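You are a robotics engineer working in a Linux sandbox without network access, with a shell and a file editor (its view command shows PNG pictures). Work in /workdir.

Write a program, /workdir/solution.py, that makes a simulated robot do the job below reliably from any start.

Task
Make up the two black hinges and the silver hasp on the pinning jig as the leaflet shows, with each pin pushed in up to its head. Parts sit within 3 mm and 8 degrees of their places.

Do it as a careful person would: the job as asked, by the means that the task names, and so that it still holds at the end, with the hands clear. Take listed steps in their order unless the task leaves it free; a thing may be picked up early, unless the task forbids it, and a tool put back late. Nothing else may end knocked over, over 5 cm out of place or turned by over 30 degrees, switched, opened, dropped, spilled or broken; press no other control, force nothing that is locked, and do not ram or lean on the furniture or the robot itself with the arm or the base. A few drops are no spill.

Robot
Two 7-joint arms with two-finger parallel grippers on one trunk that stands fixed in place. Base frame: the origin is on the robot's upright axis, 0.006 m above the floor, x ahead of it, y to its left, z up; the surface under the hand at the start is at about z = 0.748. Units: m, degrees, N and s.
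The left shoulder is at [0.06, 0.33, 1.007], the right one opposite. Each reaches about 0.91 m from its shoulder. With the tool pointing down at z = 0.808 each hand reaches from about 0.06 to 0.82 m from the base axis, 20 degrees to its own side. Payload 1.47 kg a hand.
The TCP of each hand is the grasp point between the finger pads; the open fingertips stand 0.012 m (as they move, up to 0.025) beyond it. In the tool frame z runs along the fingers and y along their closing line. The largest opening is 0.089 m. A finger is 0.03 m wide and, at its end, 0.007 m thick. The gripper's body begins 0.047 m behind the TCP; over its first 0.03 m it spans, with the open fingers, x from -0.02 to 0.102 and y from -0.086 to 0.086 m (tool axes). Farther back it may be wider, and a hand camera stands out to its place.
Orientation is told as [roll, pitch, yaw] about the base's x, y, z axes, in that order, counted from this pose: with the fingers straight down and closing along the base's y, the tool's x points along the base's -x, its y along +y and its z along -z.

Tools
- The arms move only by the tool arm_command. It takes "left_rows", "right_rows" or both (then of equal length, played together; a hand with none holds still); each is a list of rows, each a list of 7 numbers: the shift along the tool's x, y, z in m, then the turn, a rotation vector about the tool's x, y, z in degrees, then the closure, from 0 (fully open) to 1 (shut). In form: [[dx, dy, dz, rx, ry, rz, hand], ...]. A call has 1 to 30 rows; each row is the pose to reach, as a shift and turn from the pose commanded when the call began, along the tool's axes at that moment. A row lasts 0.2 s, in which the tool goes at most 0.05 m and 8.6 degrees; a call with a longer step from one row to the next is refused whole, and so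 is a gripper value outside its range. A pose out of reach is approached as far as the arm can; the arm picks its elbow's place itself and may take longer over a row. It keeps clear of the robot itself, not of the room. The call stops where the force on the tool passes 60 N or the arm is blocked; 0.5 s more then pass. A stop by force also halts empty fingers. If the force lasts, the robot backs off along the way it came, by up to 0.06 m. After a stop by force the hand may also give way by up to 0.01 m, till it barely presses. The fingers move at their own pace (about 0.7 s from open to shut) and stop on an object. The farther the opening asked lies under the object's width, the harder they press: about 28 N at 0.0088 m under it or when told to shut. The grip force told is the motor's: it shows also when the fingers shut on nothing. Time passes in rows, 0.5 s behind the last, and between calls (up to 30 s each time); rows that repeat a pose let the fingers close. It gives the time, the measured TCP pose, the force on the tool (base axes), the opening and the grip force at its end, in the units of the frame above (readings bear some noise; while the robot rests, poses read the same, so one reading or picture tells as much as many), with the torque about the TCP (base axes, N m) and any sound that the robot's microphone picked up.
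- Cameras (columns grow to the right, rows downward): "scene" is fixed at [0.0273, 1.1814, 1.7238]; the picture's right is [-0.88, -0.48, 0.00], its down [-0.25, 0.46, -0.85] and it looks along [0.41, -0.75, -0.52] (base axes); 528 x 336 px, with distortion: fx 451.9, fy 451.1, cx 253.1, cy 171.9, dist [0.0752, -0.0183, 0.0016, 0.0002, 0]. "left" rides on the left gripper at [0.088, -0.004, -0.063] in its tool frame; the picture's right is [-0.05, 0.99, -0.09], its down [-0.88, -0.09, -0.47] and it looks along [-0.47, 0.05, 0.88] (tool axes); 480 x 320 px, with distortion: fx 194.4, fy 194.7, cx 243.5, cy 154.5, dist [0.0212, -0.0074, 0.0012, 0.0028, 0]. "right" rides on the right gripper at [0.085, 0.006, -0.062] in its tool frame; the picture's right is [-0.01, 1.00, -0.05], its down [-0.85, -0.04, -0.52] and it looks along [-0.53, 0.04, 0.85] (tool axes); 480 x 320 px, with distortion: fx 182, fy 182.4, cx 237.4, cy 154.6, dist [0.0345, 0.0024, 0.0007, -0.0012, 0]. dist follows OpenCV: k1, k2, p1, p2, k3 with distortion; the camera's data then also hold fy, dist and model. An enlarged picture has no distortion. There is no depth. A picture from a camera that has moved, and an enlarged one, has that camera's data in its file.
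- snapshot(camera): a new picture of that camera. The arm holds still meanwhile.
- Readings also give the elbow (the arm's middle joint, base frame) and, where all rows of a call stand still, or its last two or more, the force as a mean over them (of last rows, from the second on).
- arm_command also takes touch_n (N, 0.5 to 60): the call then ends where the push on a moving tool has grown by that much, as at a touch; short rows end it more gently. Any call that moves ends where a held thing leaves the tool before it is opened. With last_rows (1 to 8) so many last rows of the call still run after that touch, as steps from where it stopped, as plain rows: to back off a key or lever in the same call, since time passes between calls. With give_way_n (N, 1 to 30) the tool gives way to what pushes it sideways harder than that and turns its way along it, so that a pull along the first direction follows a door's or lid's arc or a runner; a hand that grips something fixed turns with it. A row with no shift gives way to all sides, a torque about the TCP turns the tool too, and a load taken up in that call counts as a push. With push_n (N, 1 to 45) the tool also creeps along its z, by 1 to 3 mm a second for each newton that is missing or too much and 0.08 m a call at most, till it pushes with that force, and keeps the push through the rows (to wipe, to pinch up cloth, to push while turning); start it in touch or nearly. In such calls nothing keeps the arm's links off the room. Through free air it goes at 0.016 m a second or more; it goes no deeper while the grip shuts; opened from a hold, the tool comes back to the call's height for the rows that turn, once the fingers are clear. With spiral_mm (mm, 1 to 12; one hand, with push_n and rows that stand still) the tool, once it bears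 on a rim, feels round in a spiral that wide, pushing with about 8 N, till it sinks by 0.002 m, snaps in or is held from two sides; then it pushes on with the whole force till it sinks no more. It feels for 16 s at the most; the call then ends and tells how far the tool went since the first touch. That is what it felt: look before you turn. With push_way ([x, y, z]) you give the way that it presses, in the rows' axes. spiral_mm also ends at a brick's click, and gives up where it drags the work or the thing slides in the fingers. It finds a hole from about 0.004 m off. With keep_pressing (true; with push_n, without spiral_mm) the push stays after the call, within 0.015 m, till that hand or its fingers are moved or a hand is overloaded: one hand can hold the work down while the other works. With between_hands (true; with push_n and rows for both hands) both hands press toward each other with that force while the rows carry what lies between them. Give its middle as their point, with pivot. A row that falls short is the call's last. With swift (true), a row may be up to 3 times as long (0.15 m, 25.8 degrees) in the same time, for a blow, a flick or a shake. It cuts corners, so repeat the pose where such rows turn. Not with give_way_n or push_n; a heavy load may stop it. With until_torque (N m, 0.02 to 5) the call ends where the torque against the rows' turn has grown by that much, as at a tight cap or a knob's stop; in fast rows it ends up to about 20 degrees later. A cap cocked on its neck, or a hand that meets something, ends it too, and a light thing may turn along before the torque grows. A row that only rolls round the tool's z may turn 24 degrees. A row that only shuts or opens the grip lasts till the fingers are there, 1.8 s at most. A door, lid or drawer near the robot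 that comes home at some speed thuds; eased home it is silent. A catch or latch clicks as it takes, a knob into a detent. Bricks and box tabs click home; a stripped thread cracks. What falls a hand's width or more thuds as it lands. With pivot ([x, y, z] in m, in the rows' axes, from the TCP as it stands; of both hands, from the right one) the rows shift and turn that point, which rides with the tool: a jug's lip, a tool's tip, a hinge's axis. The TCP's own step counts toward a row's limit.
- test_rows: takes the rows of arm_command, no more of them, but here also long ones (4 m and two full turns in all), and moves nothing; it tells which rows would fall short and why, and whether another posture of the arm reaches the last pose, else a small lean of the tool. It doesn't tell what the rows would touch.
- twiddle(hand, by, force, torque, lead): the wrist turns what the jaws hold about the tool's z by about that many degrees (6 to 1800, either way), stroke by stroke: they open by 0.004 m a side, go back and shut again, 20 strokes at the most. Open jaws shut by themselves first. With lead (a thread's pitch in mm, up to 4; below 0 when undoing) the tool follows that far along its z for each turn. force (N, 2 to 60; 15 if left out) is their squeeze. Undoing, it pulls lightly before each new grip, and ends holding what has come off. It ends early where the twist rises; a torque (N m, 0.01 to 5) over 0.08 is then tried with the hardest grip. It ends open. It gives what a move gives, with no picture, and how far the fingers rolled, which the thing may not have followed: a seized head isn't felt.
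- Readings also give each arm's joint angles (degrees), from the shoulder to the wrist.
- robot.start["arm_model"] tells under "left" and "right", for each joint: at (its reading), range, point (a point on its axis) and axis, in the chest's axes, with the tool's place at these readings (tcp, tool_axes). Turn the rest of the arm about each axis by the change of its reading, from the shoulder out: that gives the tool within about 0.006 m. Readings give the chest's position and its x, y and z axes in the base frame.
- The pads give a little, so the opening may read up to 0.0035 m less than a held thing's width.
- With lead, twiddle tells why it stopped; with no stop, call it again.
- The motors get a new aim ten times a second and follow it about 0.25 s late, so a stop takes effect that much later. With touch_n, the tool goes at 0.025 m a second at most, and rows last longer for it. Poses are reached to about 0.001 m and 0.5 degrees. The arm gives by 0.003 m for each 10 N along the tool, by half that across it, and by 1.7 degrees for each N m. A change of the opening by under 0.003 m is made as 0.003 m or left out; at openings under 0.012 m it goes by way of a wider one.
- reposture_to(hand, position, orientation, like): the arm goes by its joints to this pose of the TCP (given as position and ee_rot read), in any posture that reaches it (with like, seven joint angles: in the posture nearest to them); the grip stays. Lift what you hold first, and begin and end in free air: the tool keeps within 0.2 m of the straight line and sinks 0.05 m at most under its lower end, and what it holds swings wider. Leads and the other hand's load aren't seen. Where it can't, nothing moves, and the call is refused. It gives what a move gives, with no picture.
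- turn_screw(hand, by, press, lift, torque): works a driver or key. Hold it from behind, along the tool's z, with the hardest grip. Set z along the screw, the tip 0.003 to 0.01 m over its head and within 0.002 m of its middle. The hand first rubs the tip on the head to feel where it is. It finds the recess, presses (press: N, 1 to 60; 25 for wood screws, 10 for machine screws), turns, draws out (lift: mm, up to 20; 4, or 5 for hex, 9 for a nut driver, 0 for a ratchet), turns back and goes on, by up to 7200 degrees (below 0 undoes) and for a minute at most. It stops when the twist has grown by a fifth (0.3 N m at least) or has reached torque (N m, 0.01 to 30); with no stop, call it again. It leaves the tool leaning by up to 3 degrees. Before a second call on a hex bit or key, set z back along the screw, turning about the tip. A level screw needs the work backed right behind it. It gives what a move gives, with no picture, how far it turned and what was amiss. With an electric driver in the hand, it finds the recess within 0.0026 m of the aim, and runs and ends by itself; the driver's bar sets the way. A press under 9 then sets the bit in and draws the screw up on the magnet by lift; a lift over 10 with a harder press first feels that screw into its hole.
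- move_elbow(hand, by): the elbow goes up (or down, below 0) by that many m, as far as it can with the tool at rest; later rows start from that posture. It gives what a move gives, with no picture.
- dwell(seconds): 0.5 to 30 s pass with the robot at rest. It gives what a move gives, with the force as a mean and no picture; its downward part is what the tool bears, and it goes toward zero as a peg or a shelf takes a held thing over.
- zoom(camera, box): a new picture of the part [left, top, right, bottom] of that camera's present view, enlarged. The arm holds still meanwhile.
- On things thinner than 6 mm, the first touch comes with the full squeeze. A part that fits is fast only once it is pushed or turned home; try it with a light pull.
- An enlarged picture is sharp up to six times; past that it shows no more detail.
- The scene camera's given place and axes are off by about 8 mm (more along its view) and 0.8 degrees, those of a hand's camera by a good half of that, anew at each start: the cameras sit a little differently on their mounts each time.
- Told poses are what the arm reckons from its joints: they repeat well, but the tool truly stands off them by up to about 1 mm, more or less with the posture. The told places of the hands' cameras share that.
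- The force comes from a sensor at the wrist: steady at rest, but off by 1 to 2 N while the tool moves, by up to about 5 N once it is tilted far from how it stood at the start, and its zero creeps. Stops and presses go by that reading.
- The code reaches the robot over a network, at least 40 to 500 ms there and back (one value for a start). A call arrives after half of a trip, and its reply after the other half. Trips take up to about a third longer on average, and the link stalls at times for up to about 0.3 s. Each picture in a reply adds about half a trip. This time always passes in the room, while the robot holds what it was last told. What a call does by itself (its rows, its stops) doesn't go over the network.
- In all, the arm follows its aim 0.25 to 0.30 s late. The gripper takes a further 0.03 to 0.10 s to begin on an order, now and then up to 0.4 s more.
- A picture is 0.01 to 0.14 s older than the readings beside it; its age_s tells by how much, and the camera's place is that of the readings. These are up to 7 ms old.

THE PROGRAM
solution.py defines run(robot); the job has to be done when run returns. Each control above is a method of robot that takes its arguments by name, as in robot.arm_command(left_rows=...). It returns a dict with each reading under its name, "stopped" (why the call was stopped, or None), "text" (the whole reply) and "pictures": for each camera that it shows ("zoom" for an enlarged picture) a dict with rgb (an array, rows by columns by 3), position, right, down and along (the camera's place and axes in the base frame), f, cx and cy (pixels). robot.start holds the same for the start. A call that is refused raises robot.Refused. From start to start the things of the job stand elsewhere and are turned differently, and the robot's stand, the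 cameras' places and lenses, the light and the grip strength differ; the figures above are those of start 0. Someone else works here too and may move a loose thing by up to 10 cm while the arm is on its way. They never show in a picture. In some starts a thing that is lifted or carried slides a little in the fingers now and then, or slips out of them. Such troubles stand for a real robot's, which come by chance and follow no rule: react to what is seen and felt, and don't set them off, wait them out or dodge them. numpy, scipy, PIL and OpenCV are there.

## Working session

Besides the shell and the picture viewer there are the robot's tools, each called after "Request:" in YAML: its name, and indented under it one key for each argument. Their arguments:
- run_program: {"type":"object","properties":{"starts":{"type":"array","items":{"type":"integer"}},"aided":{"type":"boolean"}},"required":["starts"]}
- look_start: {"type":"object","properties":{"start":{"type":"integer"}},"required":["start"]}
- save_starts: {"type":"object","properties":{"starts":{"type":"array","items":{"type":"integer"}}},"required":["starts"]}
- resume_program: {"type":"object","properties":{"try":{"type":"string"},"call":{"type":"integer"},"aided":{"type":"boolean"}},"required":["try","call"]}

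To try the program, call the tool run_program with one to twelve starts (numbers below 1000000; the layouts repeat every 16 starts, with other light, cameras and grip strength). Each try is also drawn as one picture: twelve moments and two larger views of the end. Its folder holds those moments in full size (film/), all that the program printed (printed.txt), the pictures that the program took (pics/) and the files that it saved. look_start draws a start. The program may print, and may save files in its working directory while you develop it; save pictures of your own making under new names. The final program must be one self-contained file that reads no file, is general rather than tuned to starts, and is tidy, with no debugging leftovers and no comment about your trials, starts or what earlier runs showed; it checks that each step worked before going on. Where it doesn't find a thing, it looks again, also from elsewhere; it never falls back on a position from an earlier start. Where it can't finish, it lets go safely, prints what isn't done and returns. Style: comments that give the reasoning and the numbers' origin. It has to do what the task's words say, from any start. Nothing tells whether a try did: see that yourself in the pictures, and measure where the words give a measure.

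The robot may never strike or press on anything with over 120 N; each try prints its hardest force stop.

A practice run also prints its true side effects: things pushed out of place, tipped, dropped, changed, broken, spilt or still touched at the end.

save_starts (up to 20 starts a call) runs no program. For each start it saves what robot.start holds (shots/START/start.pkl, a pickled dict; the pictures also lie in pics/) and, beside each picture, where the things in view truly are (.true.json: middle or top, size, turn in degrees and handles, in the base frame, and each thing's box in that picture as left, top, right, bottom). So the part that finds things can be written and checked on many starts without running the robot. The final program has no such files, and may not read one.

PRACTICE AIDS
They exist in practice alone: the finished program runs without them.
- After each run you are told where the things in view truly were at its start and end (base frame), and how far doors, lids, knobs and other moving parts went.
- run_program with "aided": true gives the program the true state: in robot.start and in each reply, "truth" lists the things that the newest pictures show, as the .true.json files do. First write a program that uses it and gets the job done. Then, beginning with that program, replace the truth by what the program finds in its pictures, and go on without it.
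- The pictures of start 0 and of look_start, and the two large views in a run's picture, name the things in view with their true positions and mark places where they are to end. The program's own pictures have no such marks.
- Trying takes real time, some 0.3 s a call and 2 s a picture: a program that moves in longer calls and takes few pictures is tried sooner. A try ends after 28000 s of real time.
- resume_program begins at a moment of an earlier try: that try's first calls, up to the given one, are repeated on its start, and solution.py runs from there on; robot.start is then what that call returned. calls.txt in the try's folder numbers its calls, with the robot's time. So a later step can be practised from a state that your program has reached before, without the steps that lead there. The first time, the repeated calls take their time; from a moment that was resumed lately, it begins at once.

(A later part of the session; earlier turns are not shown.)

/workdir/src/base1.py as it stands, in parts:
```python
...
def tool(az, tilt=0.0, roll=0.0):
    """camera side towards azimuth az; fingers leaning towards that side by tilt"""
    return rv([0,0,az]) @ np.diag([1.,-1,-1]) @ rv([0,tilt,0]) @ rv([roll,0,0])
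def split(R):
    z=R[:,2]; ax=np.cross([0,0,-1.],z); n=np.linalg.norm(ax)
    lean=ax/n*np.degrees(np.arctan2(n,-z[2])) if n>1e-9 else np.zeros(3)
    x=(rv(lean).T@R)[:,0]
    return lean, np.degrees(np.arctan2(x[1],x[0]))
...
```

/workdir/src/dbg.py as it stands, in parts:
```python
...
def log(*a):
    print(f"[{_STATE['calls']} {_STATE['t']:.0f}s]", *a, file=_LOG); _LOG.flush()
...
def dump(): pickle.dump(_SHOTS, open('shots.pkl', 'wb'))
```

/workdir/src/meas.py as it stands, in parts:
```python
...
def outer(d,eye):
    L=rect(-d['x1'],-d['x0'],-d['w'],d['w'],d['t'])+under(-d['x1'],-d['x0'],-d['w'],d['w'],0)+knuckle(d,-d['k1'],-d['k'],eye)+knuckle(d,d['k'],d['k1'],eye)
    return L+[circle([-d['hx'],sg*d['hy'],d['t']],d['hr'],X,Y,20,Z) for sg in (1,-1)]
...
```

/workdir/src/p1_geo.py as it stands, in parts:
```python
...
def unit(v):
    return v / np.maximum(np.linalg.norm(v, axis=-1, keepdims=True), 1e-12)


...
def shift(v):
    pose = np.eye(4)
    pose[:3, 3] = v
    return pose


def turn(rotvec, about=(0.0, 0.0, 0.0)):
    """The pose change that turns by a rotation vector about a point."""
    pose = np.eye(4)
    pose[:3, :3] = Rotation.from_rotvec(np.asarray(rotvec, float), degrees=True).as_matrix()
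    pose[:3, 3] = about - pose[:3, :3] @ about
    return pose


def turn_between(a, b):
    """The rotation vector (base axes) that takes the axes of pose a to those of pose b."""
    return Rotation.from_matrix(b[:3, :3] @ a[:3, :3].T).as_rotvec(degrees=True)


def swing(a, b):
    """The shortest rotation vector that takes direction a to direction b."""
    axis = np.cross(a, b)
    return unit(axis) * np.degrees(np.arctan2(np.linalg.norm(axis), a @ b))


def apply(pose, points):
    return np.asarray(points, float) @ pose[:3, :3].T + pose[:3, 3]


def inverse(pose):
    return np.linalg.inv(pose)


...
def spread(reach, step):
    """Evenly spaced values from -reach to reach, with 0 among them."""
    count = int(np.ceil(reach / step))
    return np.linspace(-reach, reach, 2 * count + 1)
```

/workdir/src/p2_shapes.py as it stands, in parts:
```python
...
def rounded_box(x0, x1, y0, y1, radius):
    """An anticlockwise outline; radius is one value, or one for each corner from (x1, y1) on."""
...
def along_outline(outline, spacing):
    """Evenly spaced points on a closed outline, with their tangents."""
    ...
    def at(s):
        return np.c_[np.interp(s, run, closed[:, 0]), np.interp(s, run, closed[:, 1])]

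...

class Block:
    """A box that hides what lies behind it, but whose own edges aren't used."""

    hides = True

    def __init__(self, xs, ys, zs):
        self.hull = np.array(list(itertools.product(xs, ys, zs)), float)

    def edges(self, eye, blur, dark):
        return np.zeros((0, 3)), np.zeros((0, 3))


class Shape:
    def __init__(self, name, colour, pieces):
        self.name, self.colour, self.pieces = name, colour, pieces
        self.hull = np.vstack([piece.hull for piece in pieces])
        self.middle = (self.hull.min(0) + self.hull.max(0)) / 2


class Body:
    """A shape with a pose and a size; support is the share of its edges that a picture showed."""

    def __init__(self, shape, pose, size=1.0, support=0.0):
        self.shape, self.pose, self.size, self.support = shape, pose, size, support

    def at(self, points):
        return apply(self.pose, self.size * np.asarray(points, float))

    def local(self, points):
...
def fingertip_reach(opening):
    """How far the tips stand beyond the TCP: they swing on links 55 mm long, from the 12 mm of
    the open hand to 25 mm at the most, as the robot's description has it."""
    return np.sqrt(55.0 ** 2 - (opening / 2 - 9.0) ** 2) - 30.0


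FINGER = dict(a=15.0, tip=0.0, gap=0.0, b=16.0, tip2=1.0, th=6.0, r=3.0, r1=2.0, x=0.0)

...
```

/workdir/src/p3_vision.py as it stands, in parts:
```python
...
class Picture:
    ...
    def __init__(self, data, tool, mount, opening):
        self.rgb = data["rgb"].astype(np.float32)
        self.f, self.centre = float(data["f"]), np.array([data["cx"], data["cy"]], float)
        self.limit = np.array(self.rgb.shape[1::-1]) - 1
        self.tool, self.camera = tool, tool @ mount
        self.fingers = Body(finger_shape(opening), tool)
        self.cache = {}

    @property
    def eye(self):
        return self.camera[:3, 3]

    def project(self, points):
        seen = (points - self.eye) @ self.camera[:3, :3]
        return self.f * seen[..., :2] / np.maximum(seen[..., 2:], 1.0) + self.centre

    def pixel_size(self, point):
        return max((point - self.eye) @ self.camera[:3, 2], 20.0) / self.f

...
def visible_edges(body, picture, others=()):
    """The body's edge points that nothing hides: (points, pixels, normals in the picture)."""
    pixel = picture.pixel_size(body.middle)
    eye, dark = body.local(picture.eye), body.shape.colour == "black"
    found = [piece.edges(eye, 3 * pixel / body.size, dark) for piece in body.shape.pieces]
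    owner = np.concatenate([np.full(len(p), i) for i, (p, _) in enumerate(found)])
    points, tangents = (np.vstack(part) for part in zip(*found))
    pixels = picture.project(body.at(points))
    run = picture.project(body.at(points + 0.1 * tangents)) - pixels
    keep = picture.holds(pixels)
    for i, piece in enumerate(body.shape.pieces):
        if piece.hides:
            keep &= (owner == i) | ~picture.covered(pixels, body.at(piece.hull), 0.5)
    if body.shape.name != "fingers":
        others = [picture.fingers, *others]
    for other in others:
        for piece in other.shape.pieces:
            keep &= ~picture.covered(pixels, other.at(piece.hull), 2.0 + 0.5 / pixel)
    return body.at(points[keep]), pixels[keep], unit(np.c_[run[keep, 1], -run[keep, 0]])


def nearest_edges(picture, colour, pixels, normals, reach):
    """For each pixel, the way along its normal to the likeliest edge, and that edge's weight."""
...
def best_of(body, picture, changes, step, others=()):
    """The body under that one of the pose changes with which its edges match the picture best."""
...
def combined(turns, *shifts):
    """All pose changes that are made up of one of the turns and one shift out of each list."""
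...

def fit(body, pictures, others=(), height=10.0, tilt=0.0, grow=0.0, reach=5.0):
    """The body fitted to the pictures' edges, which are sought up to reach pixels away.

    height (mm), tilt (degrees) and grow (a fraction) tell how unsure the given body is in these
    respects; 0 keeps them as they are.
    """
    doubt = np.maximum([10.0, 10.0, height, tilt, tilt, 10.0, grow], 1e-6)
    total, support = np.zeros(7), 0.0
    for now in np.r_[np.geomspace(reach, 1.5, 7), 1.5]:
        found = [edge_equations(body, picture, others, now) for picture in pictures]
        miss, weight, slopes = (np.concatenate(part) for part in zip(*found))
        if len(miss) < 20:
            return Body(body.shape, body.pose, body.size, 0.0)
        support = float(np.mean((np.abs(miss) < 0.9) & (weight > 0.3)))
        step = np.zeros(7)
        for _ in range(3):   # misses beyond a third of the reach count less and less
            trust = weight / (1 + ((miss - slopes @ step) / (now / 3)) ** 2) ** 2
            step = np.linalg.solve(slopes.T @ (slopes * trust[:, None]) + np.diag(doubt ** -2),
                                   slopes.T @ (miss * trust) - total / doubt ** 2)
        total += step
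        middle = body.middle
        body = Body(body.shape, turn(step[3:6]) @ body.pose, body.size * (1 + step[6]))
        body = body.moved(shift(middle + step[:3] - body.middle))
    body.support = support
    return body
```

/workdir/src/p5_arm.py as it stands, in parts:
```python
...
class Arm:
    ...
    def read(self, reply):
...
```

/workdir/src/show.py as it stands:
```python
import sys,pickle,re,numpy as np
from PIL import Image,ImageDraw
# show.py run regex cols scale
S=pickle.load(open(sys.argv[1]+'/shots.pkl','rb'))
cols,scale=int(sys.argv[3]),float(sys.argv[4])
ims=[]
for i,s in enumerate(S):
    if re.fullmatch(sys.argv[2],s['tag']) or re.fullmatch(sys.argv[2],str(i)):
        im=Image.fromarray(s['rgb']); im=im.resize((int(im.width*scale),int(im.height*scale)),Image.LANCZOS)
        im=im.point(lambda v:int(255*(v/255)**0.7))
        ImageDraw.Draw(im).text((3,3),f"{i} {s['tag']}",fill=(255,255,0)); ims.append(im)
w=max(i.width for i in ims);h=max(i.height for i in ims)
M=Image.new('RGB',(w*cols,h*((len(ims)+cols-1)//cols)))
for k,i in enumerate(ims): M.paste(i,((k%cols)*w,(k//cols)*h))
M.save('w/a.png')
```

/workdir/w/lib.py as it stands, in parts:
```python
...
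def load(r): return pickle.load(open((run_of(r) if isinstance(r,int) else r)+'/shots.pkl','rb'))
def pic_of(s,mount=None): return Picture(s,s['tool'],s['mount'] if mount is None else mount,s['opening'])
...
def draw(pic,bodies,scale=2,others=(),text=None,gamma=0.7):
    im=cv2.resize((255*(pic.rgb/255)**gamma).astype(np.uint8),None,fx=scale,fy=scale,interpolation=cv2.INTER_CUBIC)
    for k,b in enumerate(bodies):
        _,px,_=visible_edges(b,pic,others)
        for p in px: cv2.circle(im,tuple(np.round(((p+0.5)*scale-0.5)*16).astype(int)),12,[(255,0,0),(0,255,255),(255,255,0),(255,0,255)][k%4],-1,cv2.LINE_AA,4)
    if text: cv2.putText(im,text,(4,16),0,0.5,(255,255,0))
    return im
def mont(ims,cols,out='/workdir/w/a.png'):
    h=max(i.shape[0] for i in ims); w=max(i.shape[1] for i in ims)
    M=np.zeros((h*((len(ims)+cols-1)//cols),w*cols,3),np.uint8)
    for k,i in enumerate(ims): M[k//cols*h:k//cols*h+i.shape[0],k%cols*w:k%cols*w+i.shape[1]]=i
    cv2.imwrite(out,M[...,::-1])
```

View /workdir/w/a.png

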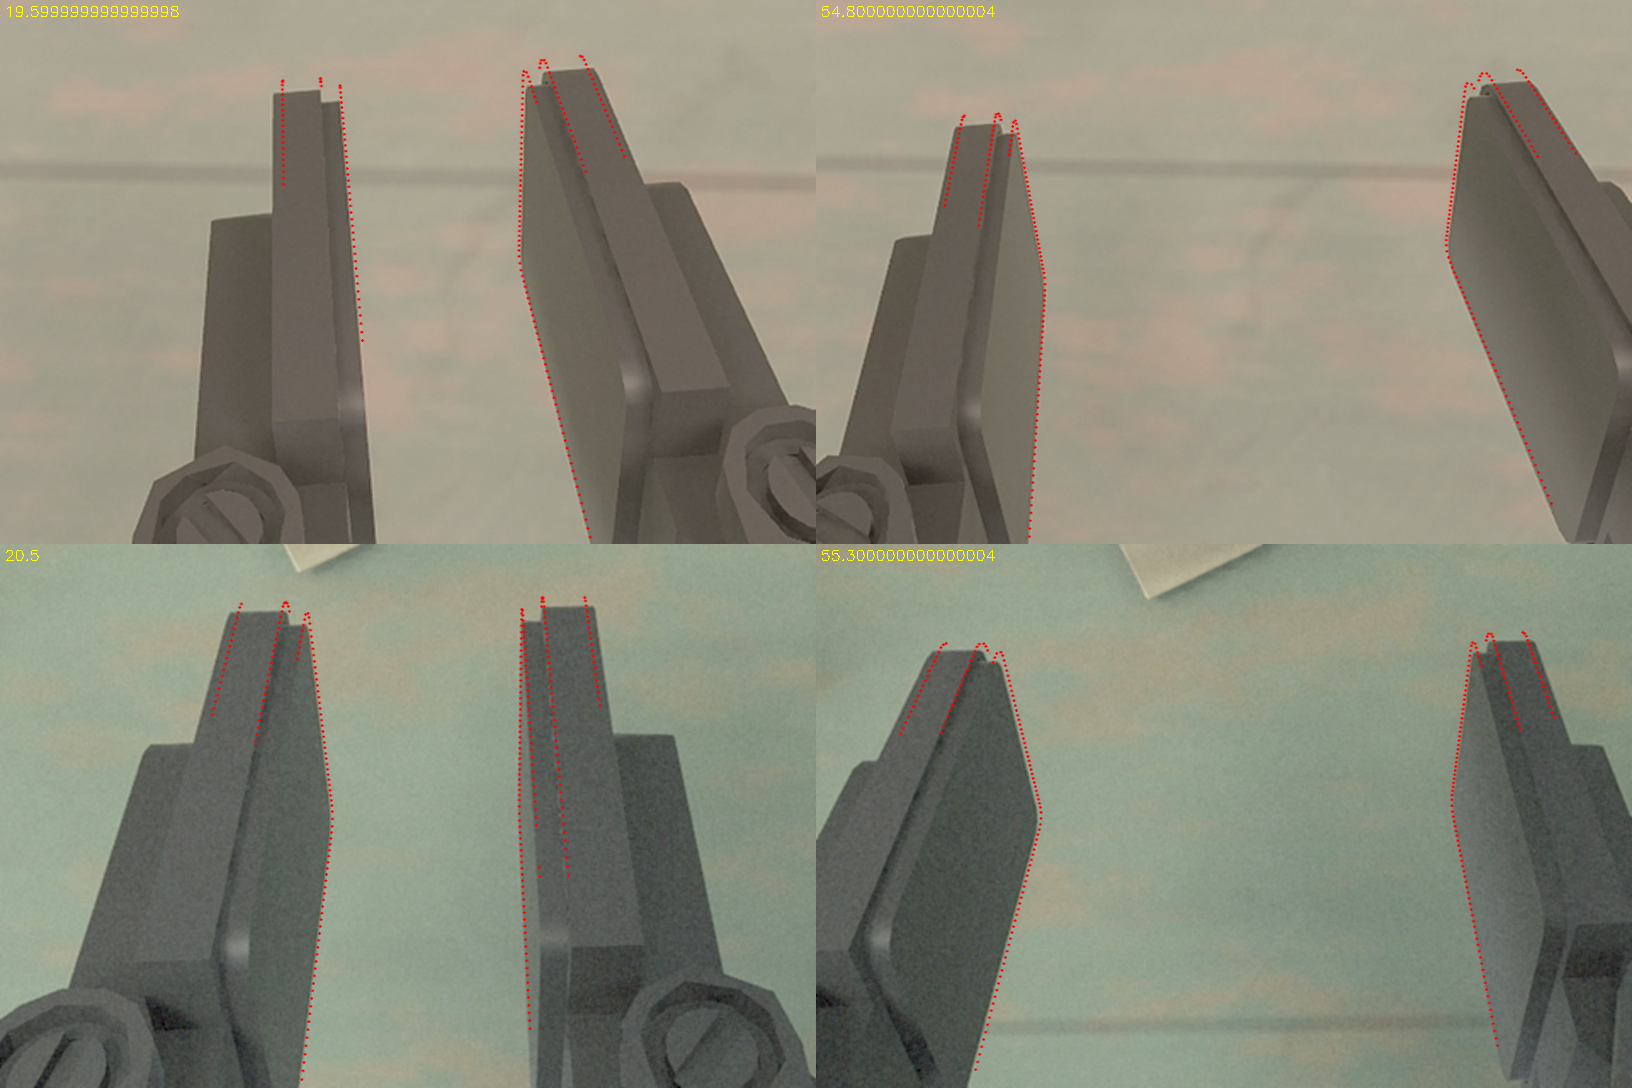

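```bash
cd /workdir; python - <<'E'
s=open('src/p2_shapes.py').read()
a=s.index('class Block:'); b=s.index('class Shape:')
s=s[:a]+'''class Block:
    """A box that hides what lies behind it, but whose own edges aren't used."""

    hides = True

    def __init__(self, xs, ys, zs):
        self.hull = np.array(list(itertools.product(xs, ys, zs)), float)

    def edges(self, eye, blur, dark):
        return np.zeros((0, 3)), np.zeros((0, 3))


class Slab:
    """A convex outline in x and z, between two values of y, that shows only its silhouette."""

    hides = True

    def __init__(self, outline, ys):
        self.hull = np.array([[x, y, z] for x, z in outline[::2] for y in ys])

    def edges(self, eye, blur, dark):
        rays = self.hull - eye
        rays = apply(turn(swing(rays.mean(0), Z)), rays)
        order = cv2.convexHull(np.float32(rays[:, :2] / rays[:, 2:]), returnPoints=False)
        return along_outline(self.hull[order.ravel()], 0.5)


'''+s[b:]
s=s.replace('''        return np.c_[np.interp(s, run, closed[:, 0]), np.interp(s, run, closed[:, 1])]''','''        return np.column_stack([np.interp(s, run, column) for column in closed.T])''')
a=s.index('FINGER = dict')
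s=s[:a]+'''FINGER = dict(a=14.7, tip=-0.8, r1=2.5, gap=0.0, t1=2.0, b=15.0, tip2=-0.5, th=7.0, c=9.0, tip3=-10.0, th3=13.0, x=0.0)


def finger_shape(opening):
    d = FINGER
    tip, pieces = fingertip_reach(opening), []
    for side in (-1, 1):
        def span(a, b):
            return side * (opening / 2 + a), side * (opening / 2 + b)

        pieces.append(Slab(rounded_box(d['x']-d['a'], d['x']+d['a'], tip - 37, tip + d['tip'], d['r1']), span(d['gap'], d['t1']+0.5)))
        pieces.append(Slab(rounded_box(d['x']-d['b'], d['x']+d['b'], tip - 38, tip + d['tip2'], 0.5), span(d['t1'], d['th'])))
        pieces.append(Slab(rounded_box(d['x']-d['c'], d['x']+d['c'], tip - 45, tip + d['tip3'], 0.5), span(5.0, d['th3'])))
        pieces.append(Block([-17, 19], span(-0.5, 24.0), [tip - 62, tip - 33]))
    return Shape("fingers", "black", pieces)


'''
open('src/p2_shapes.py','w').write(s)
E
cd w; cat > t4.py <<'E'
from lib import *
import lib
from scipy.spatial import cKDTree
M=pickle.load(open('mounts.pkl','rb')); keys=list(FINGER); K=len(keys)
D=[]
for n in range(17,31):
    S=load(n)
    for h in ('left','right'):
        sh=[s for s in S if s['tag']=='fingers' and s['hand']==h]
        D.append(dict(n=n,h=h,sh=sh,pics=[pic_of(s) for s in sh],p=np.zeros(6),m=M[n,h][0],W=np.linalg.inv(M[n,h][1]+np.diag([.3**2]*3+[0]*3))))
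def mount(d): return d['m']@shift(d['p'][:3])@turn(d['p'][3:])
for it,reach in enumerate([10,8,6,4,3,2.5,2,2,2]):
    N=K+6*len(D); A=np.zeros((N,N)); B=np.zeros(N); allm=[]
    A[:K,:K]+=np.eye(K)*3
    for j,d in enumerate(D):
        idx=np.r_[np.arange(K),K+6*j+np.arange(6)]; ms=[]
        for s,pic in zip(d['sh'],d['pics']):
            pic.camera=s['tool']@mount(d); body=Body(finger_shape(s['opening']),s['tool'])
            P,px,nr=visible_edges(body,pic); miss,w=nearest_edges(pic,'black',px,nr,reach)
            J=[]
            for k in keys:
                FINGER[k]+=0.1; _,p2,n2=visible_edges(Body(finger_shape(s['opening']),s['tool']),pic); FINGER[k]-=0.1
                dist,i=cKDTree(np.c_[p2,20*n2]).query(np.c_[px,20*nr]); J.append(np.where(dist<6,((p2[i]-px)*unit(nr+n2[i])).sum(1)/0.1,0))
            for k in range(6):
                d['p'][k]+=0.01; pic.camera=s['tool']@mount(d); d['p'][k]-=0.01
                J.append(((pic.project(P)-px)*nr).sum(1)/0.01)
            pic.camera=s['tool']@mount(d)
            J=np.array(J).T; w=w/(1+(miss/(reach/2))**2)**2*0.5
            A[np.ix_(idx,idx)]+=J.T@(J*w[:,None]); B[idx]+=J.T@(miss*w); ms.append(miss)
        i6=idx[K:]; A[np.ix_(i6,i6)]+=d['W']; B[i6]-=d['W']@d['p']; allm+=ms; d['med']=np.median(np.abs(np.concatenate(ms)))
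    x=np.linalg.solve(A,B)
    for k,v in zip(keys,x): FINGER[k]+=v
    for j,d in enumerate(D): d['p']+=x[K+6*j:K+6*j+6]
    print(it,'median miss %.2f'%np.median(np.abs(np.concatenate(allm))),{k:round(float(v),2) for k,v in FINGER.items()})
for d in D:
    c=apply(inverse(d['m']),[0,0,25]); print(d['n'],d['h'][0],d['p'],'at tips',apply(mount(d),c)-[0,0,25],'%.2f'%d['med'])
ims=[]
for d in (D[4],D[15]):
    for s,pic in list(zip(d['sh'],d['pics']))[::2]: ims.append(draw(pic,[Body(finger_shape(s['opening']),s['tool'])],1.7,gamma=0.5))
mont(ims,2)
E
time python t4.py
```

```text
0 median miss 1.40 {'a': 14.91, 'tip': -0.79, 'r1': 3.44, 'gap': 0.05, 't1': 1.72, 'b': 15.42, 'tip2': -1.27, 'th': 7.08, 'c': 7.58, 'tip3': -9.36, 'th3': 13.9, 'x': -0.44}
1 median miss 0.29 {'a': 14.82, 'tip': -0.76, 'r1': 3.37, 'gap': 0.05, 't1': 1.64, 'b': 15.57, 'tip2': -1.36, 'th': 7.07, 'c': 7.48, 'tip3': -10.15, 'th3': 14.02, 'x': -0.54}
2 median miss 0.24 {'a': 14.81, 'tip': -0.79, 'r1': 3.37, 'gap': 0.05, 't1': 1.62, 'b': 15.59, 'tip2': -1.43, 'th': 7.05, 'c': 7.5, 'tip3': -10.37, 'th3': 14.03, 'x': -0.45}
3 median miss 0.24 {'a': 14.81, 'tip': -0.81, 'r1': 3.36, 'gap': 0.05, 't1': 1.6, 'b': 15.62, 'tip2': -1.49, 'th': 7.04, 'c': 7.52, 'tip3': -10.42, 'th3': 14.02, 'x': -0.44}
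4 median miss 0.23 {'a': 14.81, 'tip': -0.8, 'r1': 3.36, 'gap': 0.04, 't1': 1.59, 'b': 15.64, 'tip2': -1.51, 'th': 7.03, 'c': 7.53, 'tip3': -10.43, 'th3': 14.02, 'x': -0.41}
5 median miss 0.23 {'a': 14.81, 'tip': -0.8, 'r1': 3.35, 'gap': 0.04, 't1': 1.58, 'b': 15.65, 'tip2': -1.52, 'th': 7.03, 'c': 7.53, 'tip3': -10.43, 'th3': 14.02, 'x': -0.39}
6 median miss 0.22 {'a': 14.8, 'tip': -0.8, 'r1': 3.34, 'gap': 0.04, 't1': 1.57, 'b': 15.67, 'tip2': -1.54, 'th': 7.02, 'c': 7.54, 'tip3': -10.44, 'th3': 14.01, 'x': -0.38}
7 median miss 0.22 {'a': 14.8, 'tip': -0.8, 'r1': 3.34, 'gap': 0.04, 't1': 1.57, 'b': 15.67, 'tip2': -1.55, 'th': 7.02, 'c': 7.55, 'tip3': -10.45, 'th3': 14.01, 'x': -0.37}
8 median miss 0.22 {'a': 14.8, 'tip': -0.81, 'r1': 3.34, 'gap': 0.04, 't1': 1.56, 'b': 15.67, 'tip2': -1.55, 'th': 7.02, 'c': 7.55, 'tip3': -10.45, 'th3': 14.01, 'x': -0.37}
17 l [ 0.    1.41  0.22  0.39  0.06 -0.09] at tips [-0.76  0.12 -0.07] 0.38
17 r [-0.83 -0.12  0.5  -0.    0.15  0.29] at tips [-0.13 -0.56  0.59] 0.11
18 l [-0.6   0.97  0.49  0.32  0.12  0.4 ] at tips [-0.59 -0.55  0.38] 0.25
18 r [ 0.38  0.25 -0.03  0.02 -0.13  0.07] at tips [-0.15  0.09 -0.15] 0.22
19 l [ 0.22 -0.43 -0.17 -0.15 -0.14 -0.13] at tips [ 0.24  0.02 -0.12] 0.23
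19 r [-0.8  -0.42 -0.56 -0.08  0.22  0.06] at tips [ 0.57 -0.32 -0.34] 0.19
20 l [-0.57  0.11 -0.82 -0.03  0.18 -0.06] at tips [ 0.23 -0.2  -0.83] 0.27
20 r [ 0.12 -0.21 -0.74 -0.07  0.09 -0.36] at tips [ 0.39  0.54 -0.69] 0.10
21 l [-0.1   0.8  -0.05  0.33  0.17 -0.01] at tips [-0.16  0.25  0.05] 0.34
21 r [-0.08 -0.86 -0.57 -0.09 -0.02  0.01] at tips [ 0.89 -0.17 -0.23] 0.30
22 l [ 0.33 -0.05  0.2   0.02  0.01  0.3 ] at tips [0.01 0.18 0.26] 0.18
22 r [-0.28  0.56 -0.69  0.03  0.09 -0.21] at tips [-0.17  0.09 -0.84] 0.19
23 l [-0.31  0.61  0.29  0.1   0.17 -0.23] at tips [-0.53  0.11  0.02] 0.25
23 r [-0.25  0.41  0.4   0.03  0.18 -0.54] at tips [-0.46  0.44  0.17] 0.19
24 l [ 0.02  0.97  0.87  0.31  0.06 -0.29] at tips [-0.86  0.26  0.68] 0.28
24 r [ 0.04  0.85  0.29  0.34 -0.02 -0.17] at tips [-0.37  0.08  0.22] 0.30
25 l [-0.51 -0.54 -0.03 -0.07  0.18 -0.08] at tips [ 0.36 -0.09  0.17] 0.32
25 r [-0.25  0.24  0.49  0.08 -0.08 -0.2 ] at tips [-0.32 -0.28  0.45] 0.23
26 l [-0.35  1.09 -1.75  0.21 -0.04 -0.04] at tips [ 0.29 -0.45 -1.67] 0.17
26 r [-0.85  0.42 -1.08  0.06  0.25 -0.29] at tips [ 0.22 -0.16 -1.05] 0.18
27 l [ 0.16  0.59 -0.11  0.13  0.01 -0.27] at tips [-0.26  0.34 -0.21] 0.22
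27 r [-0.71  0.63  0.93  0.14  0.19 -0.26] at tips [-0.87 -0.14  0.72] 0.18
28 l [-0.96 -0.36  0.3  -0.06  0.27 -0.1 ] at tips [ 0.08 -0.35  0.39] 0.17
28 r [-0.07  0.41 -0.63 -0.02 -0.01 -0.34] at tips [-0.12  0.09 -0.82] 0.16
29 l [-0.03 -0.01 -0.39 -0.01  0.03  0.1 ] at tips [ 0.19  0.01 -0.34] 0.15
29 r [ 0.16 -1.61  0.81 -0.27  0.02 -0.52] at tips [0.59 0.51 1.05] 0.18
30 l [-0.73 -0.33  1.09 -0.07  0.13  0.13] at tips [-0.44 -0.53  0.97] 0.21
30 r [ 0.01  0.31  0.03  0.14  0.07 -0.24] at tips [-0.07  0.32  0.1 ] 0.26
real	0m34.533s
user	0m34.041s
sys	0m0.484s
```

View /workdir/w/a.png

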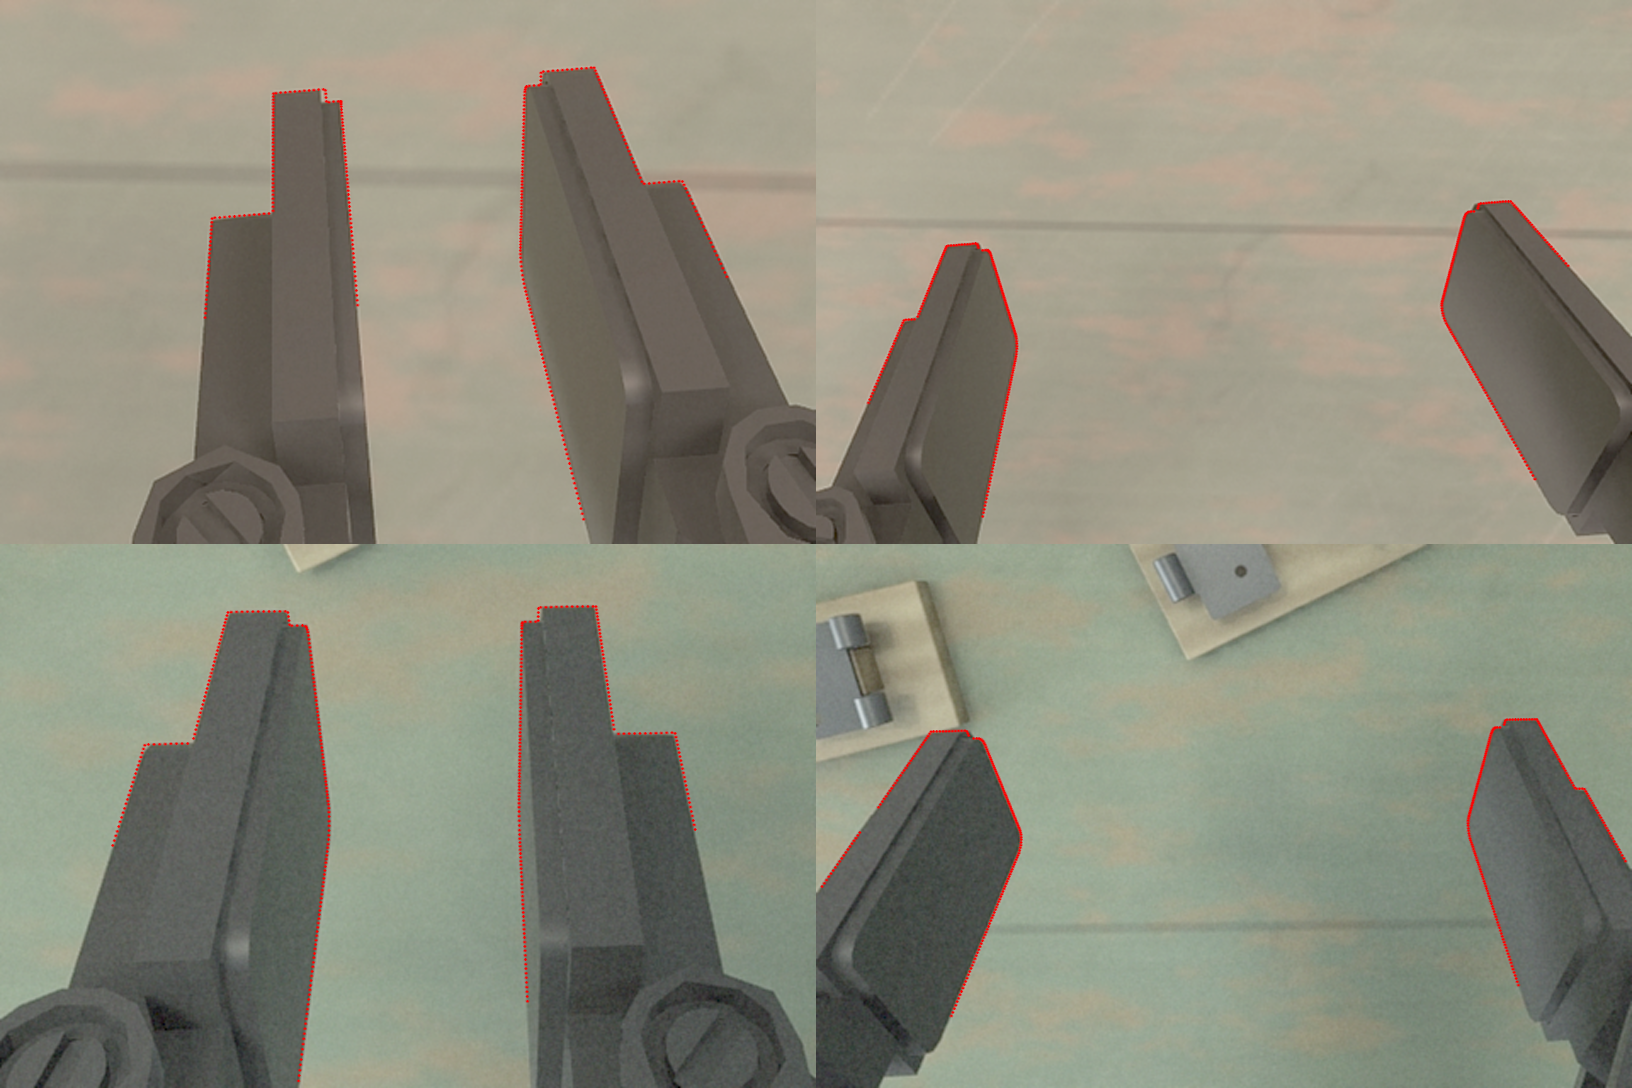

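```bash
cd /workdir/w; sed -i 's/A\[:K,:K\]+=np.eye(K)\*3/A[:K,:K]+=np.eye(K)*3; A[K-1,K-1]+=1e9/' t4.py; python t4.py | sed -n 9p
cd /workdir; python - <<'E'
s=open('src/p2_shapes.py').read()
a=s.index('FINGER = dict')
s=s[:a]+'''def finger_shape(opening):
    """Each finger is a pad, a plate behind it and a rib, and hangs on a link. The measures are
    those of its silhouette; z counts from the tip and y outwards from the pad's face."""
    tip, pieces = fingertip_reach(opening), []
    for side in (-1, 1):
        for half, end, radius, ys in [(15.0, -0.8, 3.3, (0.05, 2.1)), (15.3, -1.55, 0.5, (1.6, 7.0)),
                                      (7.2, -10.45, 0.5, (5.0, 14.0))]:
            pieces.append(Slab(rounded_box(-half, half, tip - 38, tip + end, radius),
                               side * (opening / 2 + np.array(ys))))
        pieces.append(Block([-17, 19], side * (opening / 2 + np.array([-0.5, 24.0])),
                            [tip - 62, tip - 33]))
    return Shape("fingers", "black", pieces)


'''
open('src/p2_shapes.py','w').write(s)
E
```

```text
8 median miss 0.22 {'a': 14.83, 'tip': -1.0, 'r1': 3.47, 'gap': 0.04, 't1': 1.56, 'b': 15.63, 'tip2': -1.74, 'th': 7.02, 'c': 7.51, 'tip3': -10.65, 'th3': 14.0, 'x': -0.0}
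```

```bash
cd /workdir; python - <<'E'
s=open('src/p2_shapes.py').read()
s=s.replace('''        for half, end, radius, ys in [(15.0, -0.8, 3.3, (0.05, 2.1)), (15.3, -1.55, 0.5, (1.6, 7.0)),
                                      (7.2, -10.45, 0.5, (5.0, 14.0))]:
''','''        for half, end, radius, ys in [(14.83, -1.0, 3.5, (0.04, 2.1)),
                                      (15.63, -1.74, 0.5, (1.56, 7.0)),
                                      (7.5, -10.65, 0.5, (5.0, 14.0))]:
''')
open('src/p2_shapes.py','w').write(s)
s=open('src/p3_vision.py').read()
s=s.replace('''        self.tool, self.camera = tool, tool @ mount
        self.fingers = Body(finger_shape(opening), tool)
        self.cache = {}
''','''        self.fingers, self.cache = Body(finger_shape(opening), tool), {}
        self.locate(tool, mount)

    def locate(self, tool, mount):
        self.tool, self.camera, self.fingers.pose = tool, tool @ mount, tool
''')
s=s.replace('''    pixel = picture.pixel_size(body.middle)
    eye, dark =''','''    if body.shape.name == "fingers":   # each picture has its own opening
        body = Body(picture.fingers.shape, body.pose)
    else:
        others = [picture.fingers, *others]
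    pixel = picture.pixel_size(body.middle)
    eye, dark =''')
s=s.replace('''    if body.shape.name != "fingers":
        others = [picture.fingers, *others]
''','')
s=s.replace('''def fit(body, pictures, others=(), height=10.0, tilt=0.0, grow=0.0, reach=5.0):''','''def fit(body, pictures, others=(), height=10.0, tilt=0.0, yaw=10.0, grow=0.0, reach=5.0):''')
s=s.replace('''    height (mm), tilt (degrees) and grow (a fraction) tell how unsure the given body is in these
    respects; 0 keeps them as they are.''','''    height (mm), tilt, yaw (degrees) and grow (a fraction) tell how unsure the given body is in
    these respects; 0 keeps them as they are.''')
s=s.replace('tilt, tilt, 10.0, grow]','tilt, tilt, yaw, grow]')
s+='''def true_mount(pictures, mount):
    """Where the camera really sits on the hand, from pictures of the fingers; None if they don't
    show it. The told place is off by about 4 mm, and by more along the view: three times that
    is searched across the view and five times along it."""
    for picture in pictures:
        picture.locate(np.eye(4), mount)
    fingers, (right, down, along) = pictures[0].fingers, mount[:3, :3].T
    for across, deep, step in ((12.0, 20.0, 1.0), (1.5, 4.0, 0.4)):
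        changes = combined([np.eye(4)], np.outer(spread(across, step), right),
                           np.outer(spread(across, step), down),
                           np.outer(spread(deep, 2 * step), along))
        fingers = best_of(fingers, pictures[0], changes, step)
    fingers = fit(fit(fingers, pictures, yaw=0.0, reach=8.0), pictures, tilt=0.05, yaw=0.05)
    return inverse(fingers.pose) @ mount if fingers.support > 0.6 else None


'''
open('src/p3_vision.py','w').write(s)
E
cd w; cat > t5.py <<'E'
from lib import *
M=pickle.load(open('mounts.pkl','rb')); R=[]; F={}
for n in range(17,31):
    S=load(n)
    for h in ('left','right'):
        sh=[s for s in S if s['tag']=='fingers' and s['hand']==h][::-1]; t0=time.time()
        m=true_mount([pic_of(s) for s in sh],sh[0]['mount'])
        if m is None: print(n,h,'FAIL'); continue
        F[n,h]=m; d=m@inverse(M[n,h][0]); d0=sh[0]['mount']@inverse(M[n,h][0])
        R.append([*(apply(d,[0,0,25])-[0,0,25]),*turn_between(np.eye(4),d),*turn_between(np.eye(4),d0),time.time()-t0])
R=np.array(R); print(R.mean(0),R.std(0),np.abs(R).max(0),sep='\n'); pickle.dump(F,open('fmounts.pkl','wb'))
E
python t5.py; cd ..; python src/show.py runs/007_start19 survey 4 0.85
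```

```text
[ 0.17 -0.01 -0.22  0.   -0.1  -0.08  0.   -0.1  -0.06  0.43]
[0.48 0.31 0.62 0.15 0.26 0.24 0.2  0.27 0.3  0.05]
[1.22 0.62 1.75 0.3  0.76 0.47 0.43 0.79 0.67 0.57]
```

View /workdir/w/a.png

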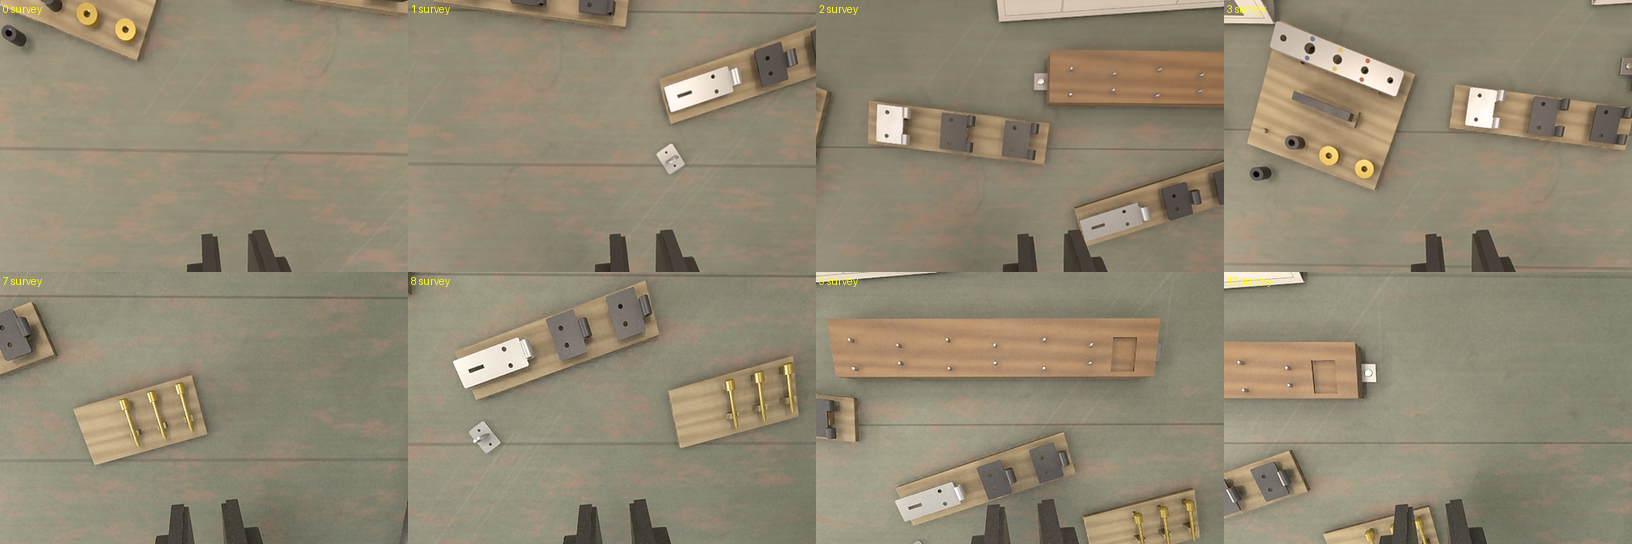

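```bash
cd /workdir; cat > src/p4_find.py <<'E'
# ---------------------------------------------------------------------------------------------
# Finding things: pictures are laid flat on a level plane and searched for colours and outlines.
# ---------------------------------------------------------------------------------------------

WORK_X, WORK_Y = (280.0, 960.0), (-760.0, 760.0)   # all of the table that the hands can get at


def level_grid(height, step, xs=WORK_X, ys=WORK_Y):
    """Points of a level plane: x grows with the column, y with the row."""
    x, y = np.meshgrid(np.arange(*xs, step), np.arange(*ys, step))
    return np.dstack([x, y, np.full(x.shape, height)])


def laid_flat(picture, values, grid):
    """The picture's values at the grid's points, and how well it shows each (0 for not at all)."""
    if "clear" not in picture.cache:
        clear = np.ones(picture.rgb.shape[:2], np.uint8)
        for piece in picture.fingers.shape.pieces:
            corners = picture.project(picture.fingers.at(piece.hull))
            cv2.fillConvexPoly(clear, cv2.convexHull(corners.astype(np.int32)), 0)
        clear[[0, -1]] = clear[:, [0, -1]] = 0
        picture.cache["clear"] = np.maximum(cv2.distanceTransform(clear, cv2.DIST_L2, 3) - 4, 0)
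    pixels = picture.project(grid).astype(np.float32)
    return (cv2.remap(values, pixels, None, cv2.INTER_LINEAR, borderMode=cv2.BORDER_REPLICATE),
            cv2.remap(picture.cache["clear"], pixels, None, cv2.INTER_LINEAR))


def tints(picture):
    """Brightness, redness and yellowness as logarithms, counted from the picture's commonest
    colour. That is the table's, so the camera's own cast and exposure drop out."""
    r, g, b = cv2.split(np.log(cv2.GaussianBlur(picture.rgb, (0, 0), 0.7) + 8))
    values = np.dstack([(r + g + b) / 3, r - g, g - b])
    greener = values[..., 1] <= np.median(cv2.blur(values[..., 1], (5, 5)))
    return values - np.median(values[greener], axis=0)


def mosaic(pictures, grid):
    """The tints at the grid's points, and which of the points any picture shows."""
    views = [laid_flat(picture, tints(picture), grid) for picture in pictures]
    total = sum(clear for _, clear in views)
    blend = sum(values * clear[..., None] for values, clear in views)
    return blend / np.maximum(total, 1e-6)[..., None], total > 0


def table_height(pictures):
    """The height at which the overlapping pictures agree best on the marks of the table's top."""
    top = min(picture.tool[2, 3] for picture in pictures)
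    heights = np.arange(top - 480, top - 150, 3.0)
    marks = []
    for picture in pictures:
        values = tints(picture)[..., :2]
        detail = cv2.GaussianBlur(values, (0, 0), 2.0) - cv2.GaussianBlur(values, (0, 0), 8.0)
        marks.append(np.tanh(detail / np.median(np.abs(detail), axis=(0, 1)) / 2))
    scores = []
    for height in heights:
        grid = level_grid(height, 6.0)
        views = [laid_flat(picture, values, grid) for picture, values in zip(pictures, marks)]
        stack = np.array([values * (clear > 0)[..., None] for values, clear in views])
        count = sum(clear > 0 for _, clear in views)
        agreement = (stack.sum(0) ** 2 - (stack ** 2).sum(0)).sum()
        scores.append(agreement / np.sqrt((count * (count - 1)).sum() + 1))
    return float(heights[np.argmax(scores)])


E
cd w; cat > t6.py <<'E'
from lib import *
F=pickle.load(open('fmounts.pkl','rb')); ims=[]; H={}
for n in range(17,31):
    S=load(n); pics=[pic_of(s,F[n,s['hand']]) for s in S if s['tag']=='survey']; t0=time.time()
    z=H[n]=table_height(pics); st=[t['foot_top_z'][0] for s in S for t in s['truth'] if 'board' in t['name']]
    print(n,z,min(st),'%.1f s'%(time.time()-t0), pics[0].tool[2,3]-z)
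    m,ok=mosaic(pics,level_grid(z+30,3.))
    im=np.clip(np.dstack([m[...,1]*400,m[...,0]*100+80,m[...,2]*300+40]),0,255).astype(np.uint8)*ok[...,None]
    ims.append(np.ascontiguousarray(im.transpose(1,0,2)[::-1,::-1]))
mont(ims,3); pickle.dump(H,open('heights.pkl','wb'))
E
python t6.py
```

```text
17 831.2 0.823 1.2 s 295.5999999999999
18 833.6000000000001 0.827 1.2 s 223.29999999999973
19 679.4 0.678 1.2 s 268.20000000000005
20 737.8999999999999 0.733 1.1 s 285.20000000000005
21 738.3 0.733 1.1 s 304.89999999999986
22 726.7 0.723 1.1 s 267.79999999999995
23 750.3999999999999 0.743 1.4 s 303.8000000000002
24 826.3999999999999 0.823 1.3 s 304.4000000000001
25 742.0999999999999 0.737 1.3 s 340.70000000000005
26 850.5 0.844 1.4 s 265.9000000000001
27 846.8 0.84 1.2 s 246.5
28 653.8 0.649 1.1 s 285.6
29 726.3 0.721 1.2 s 295.10000000000014
30 709.3 0.705 1.1 s 274.10000000000014
```

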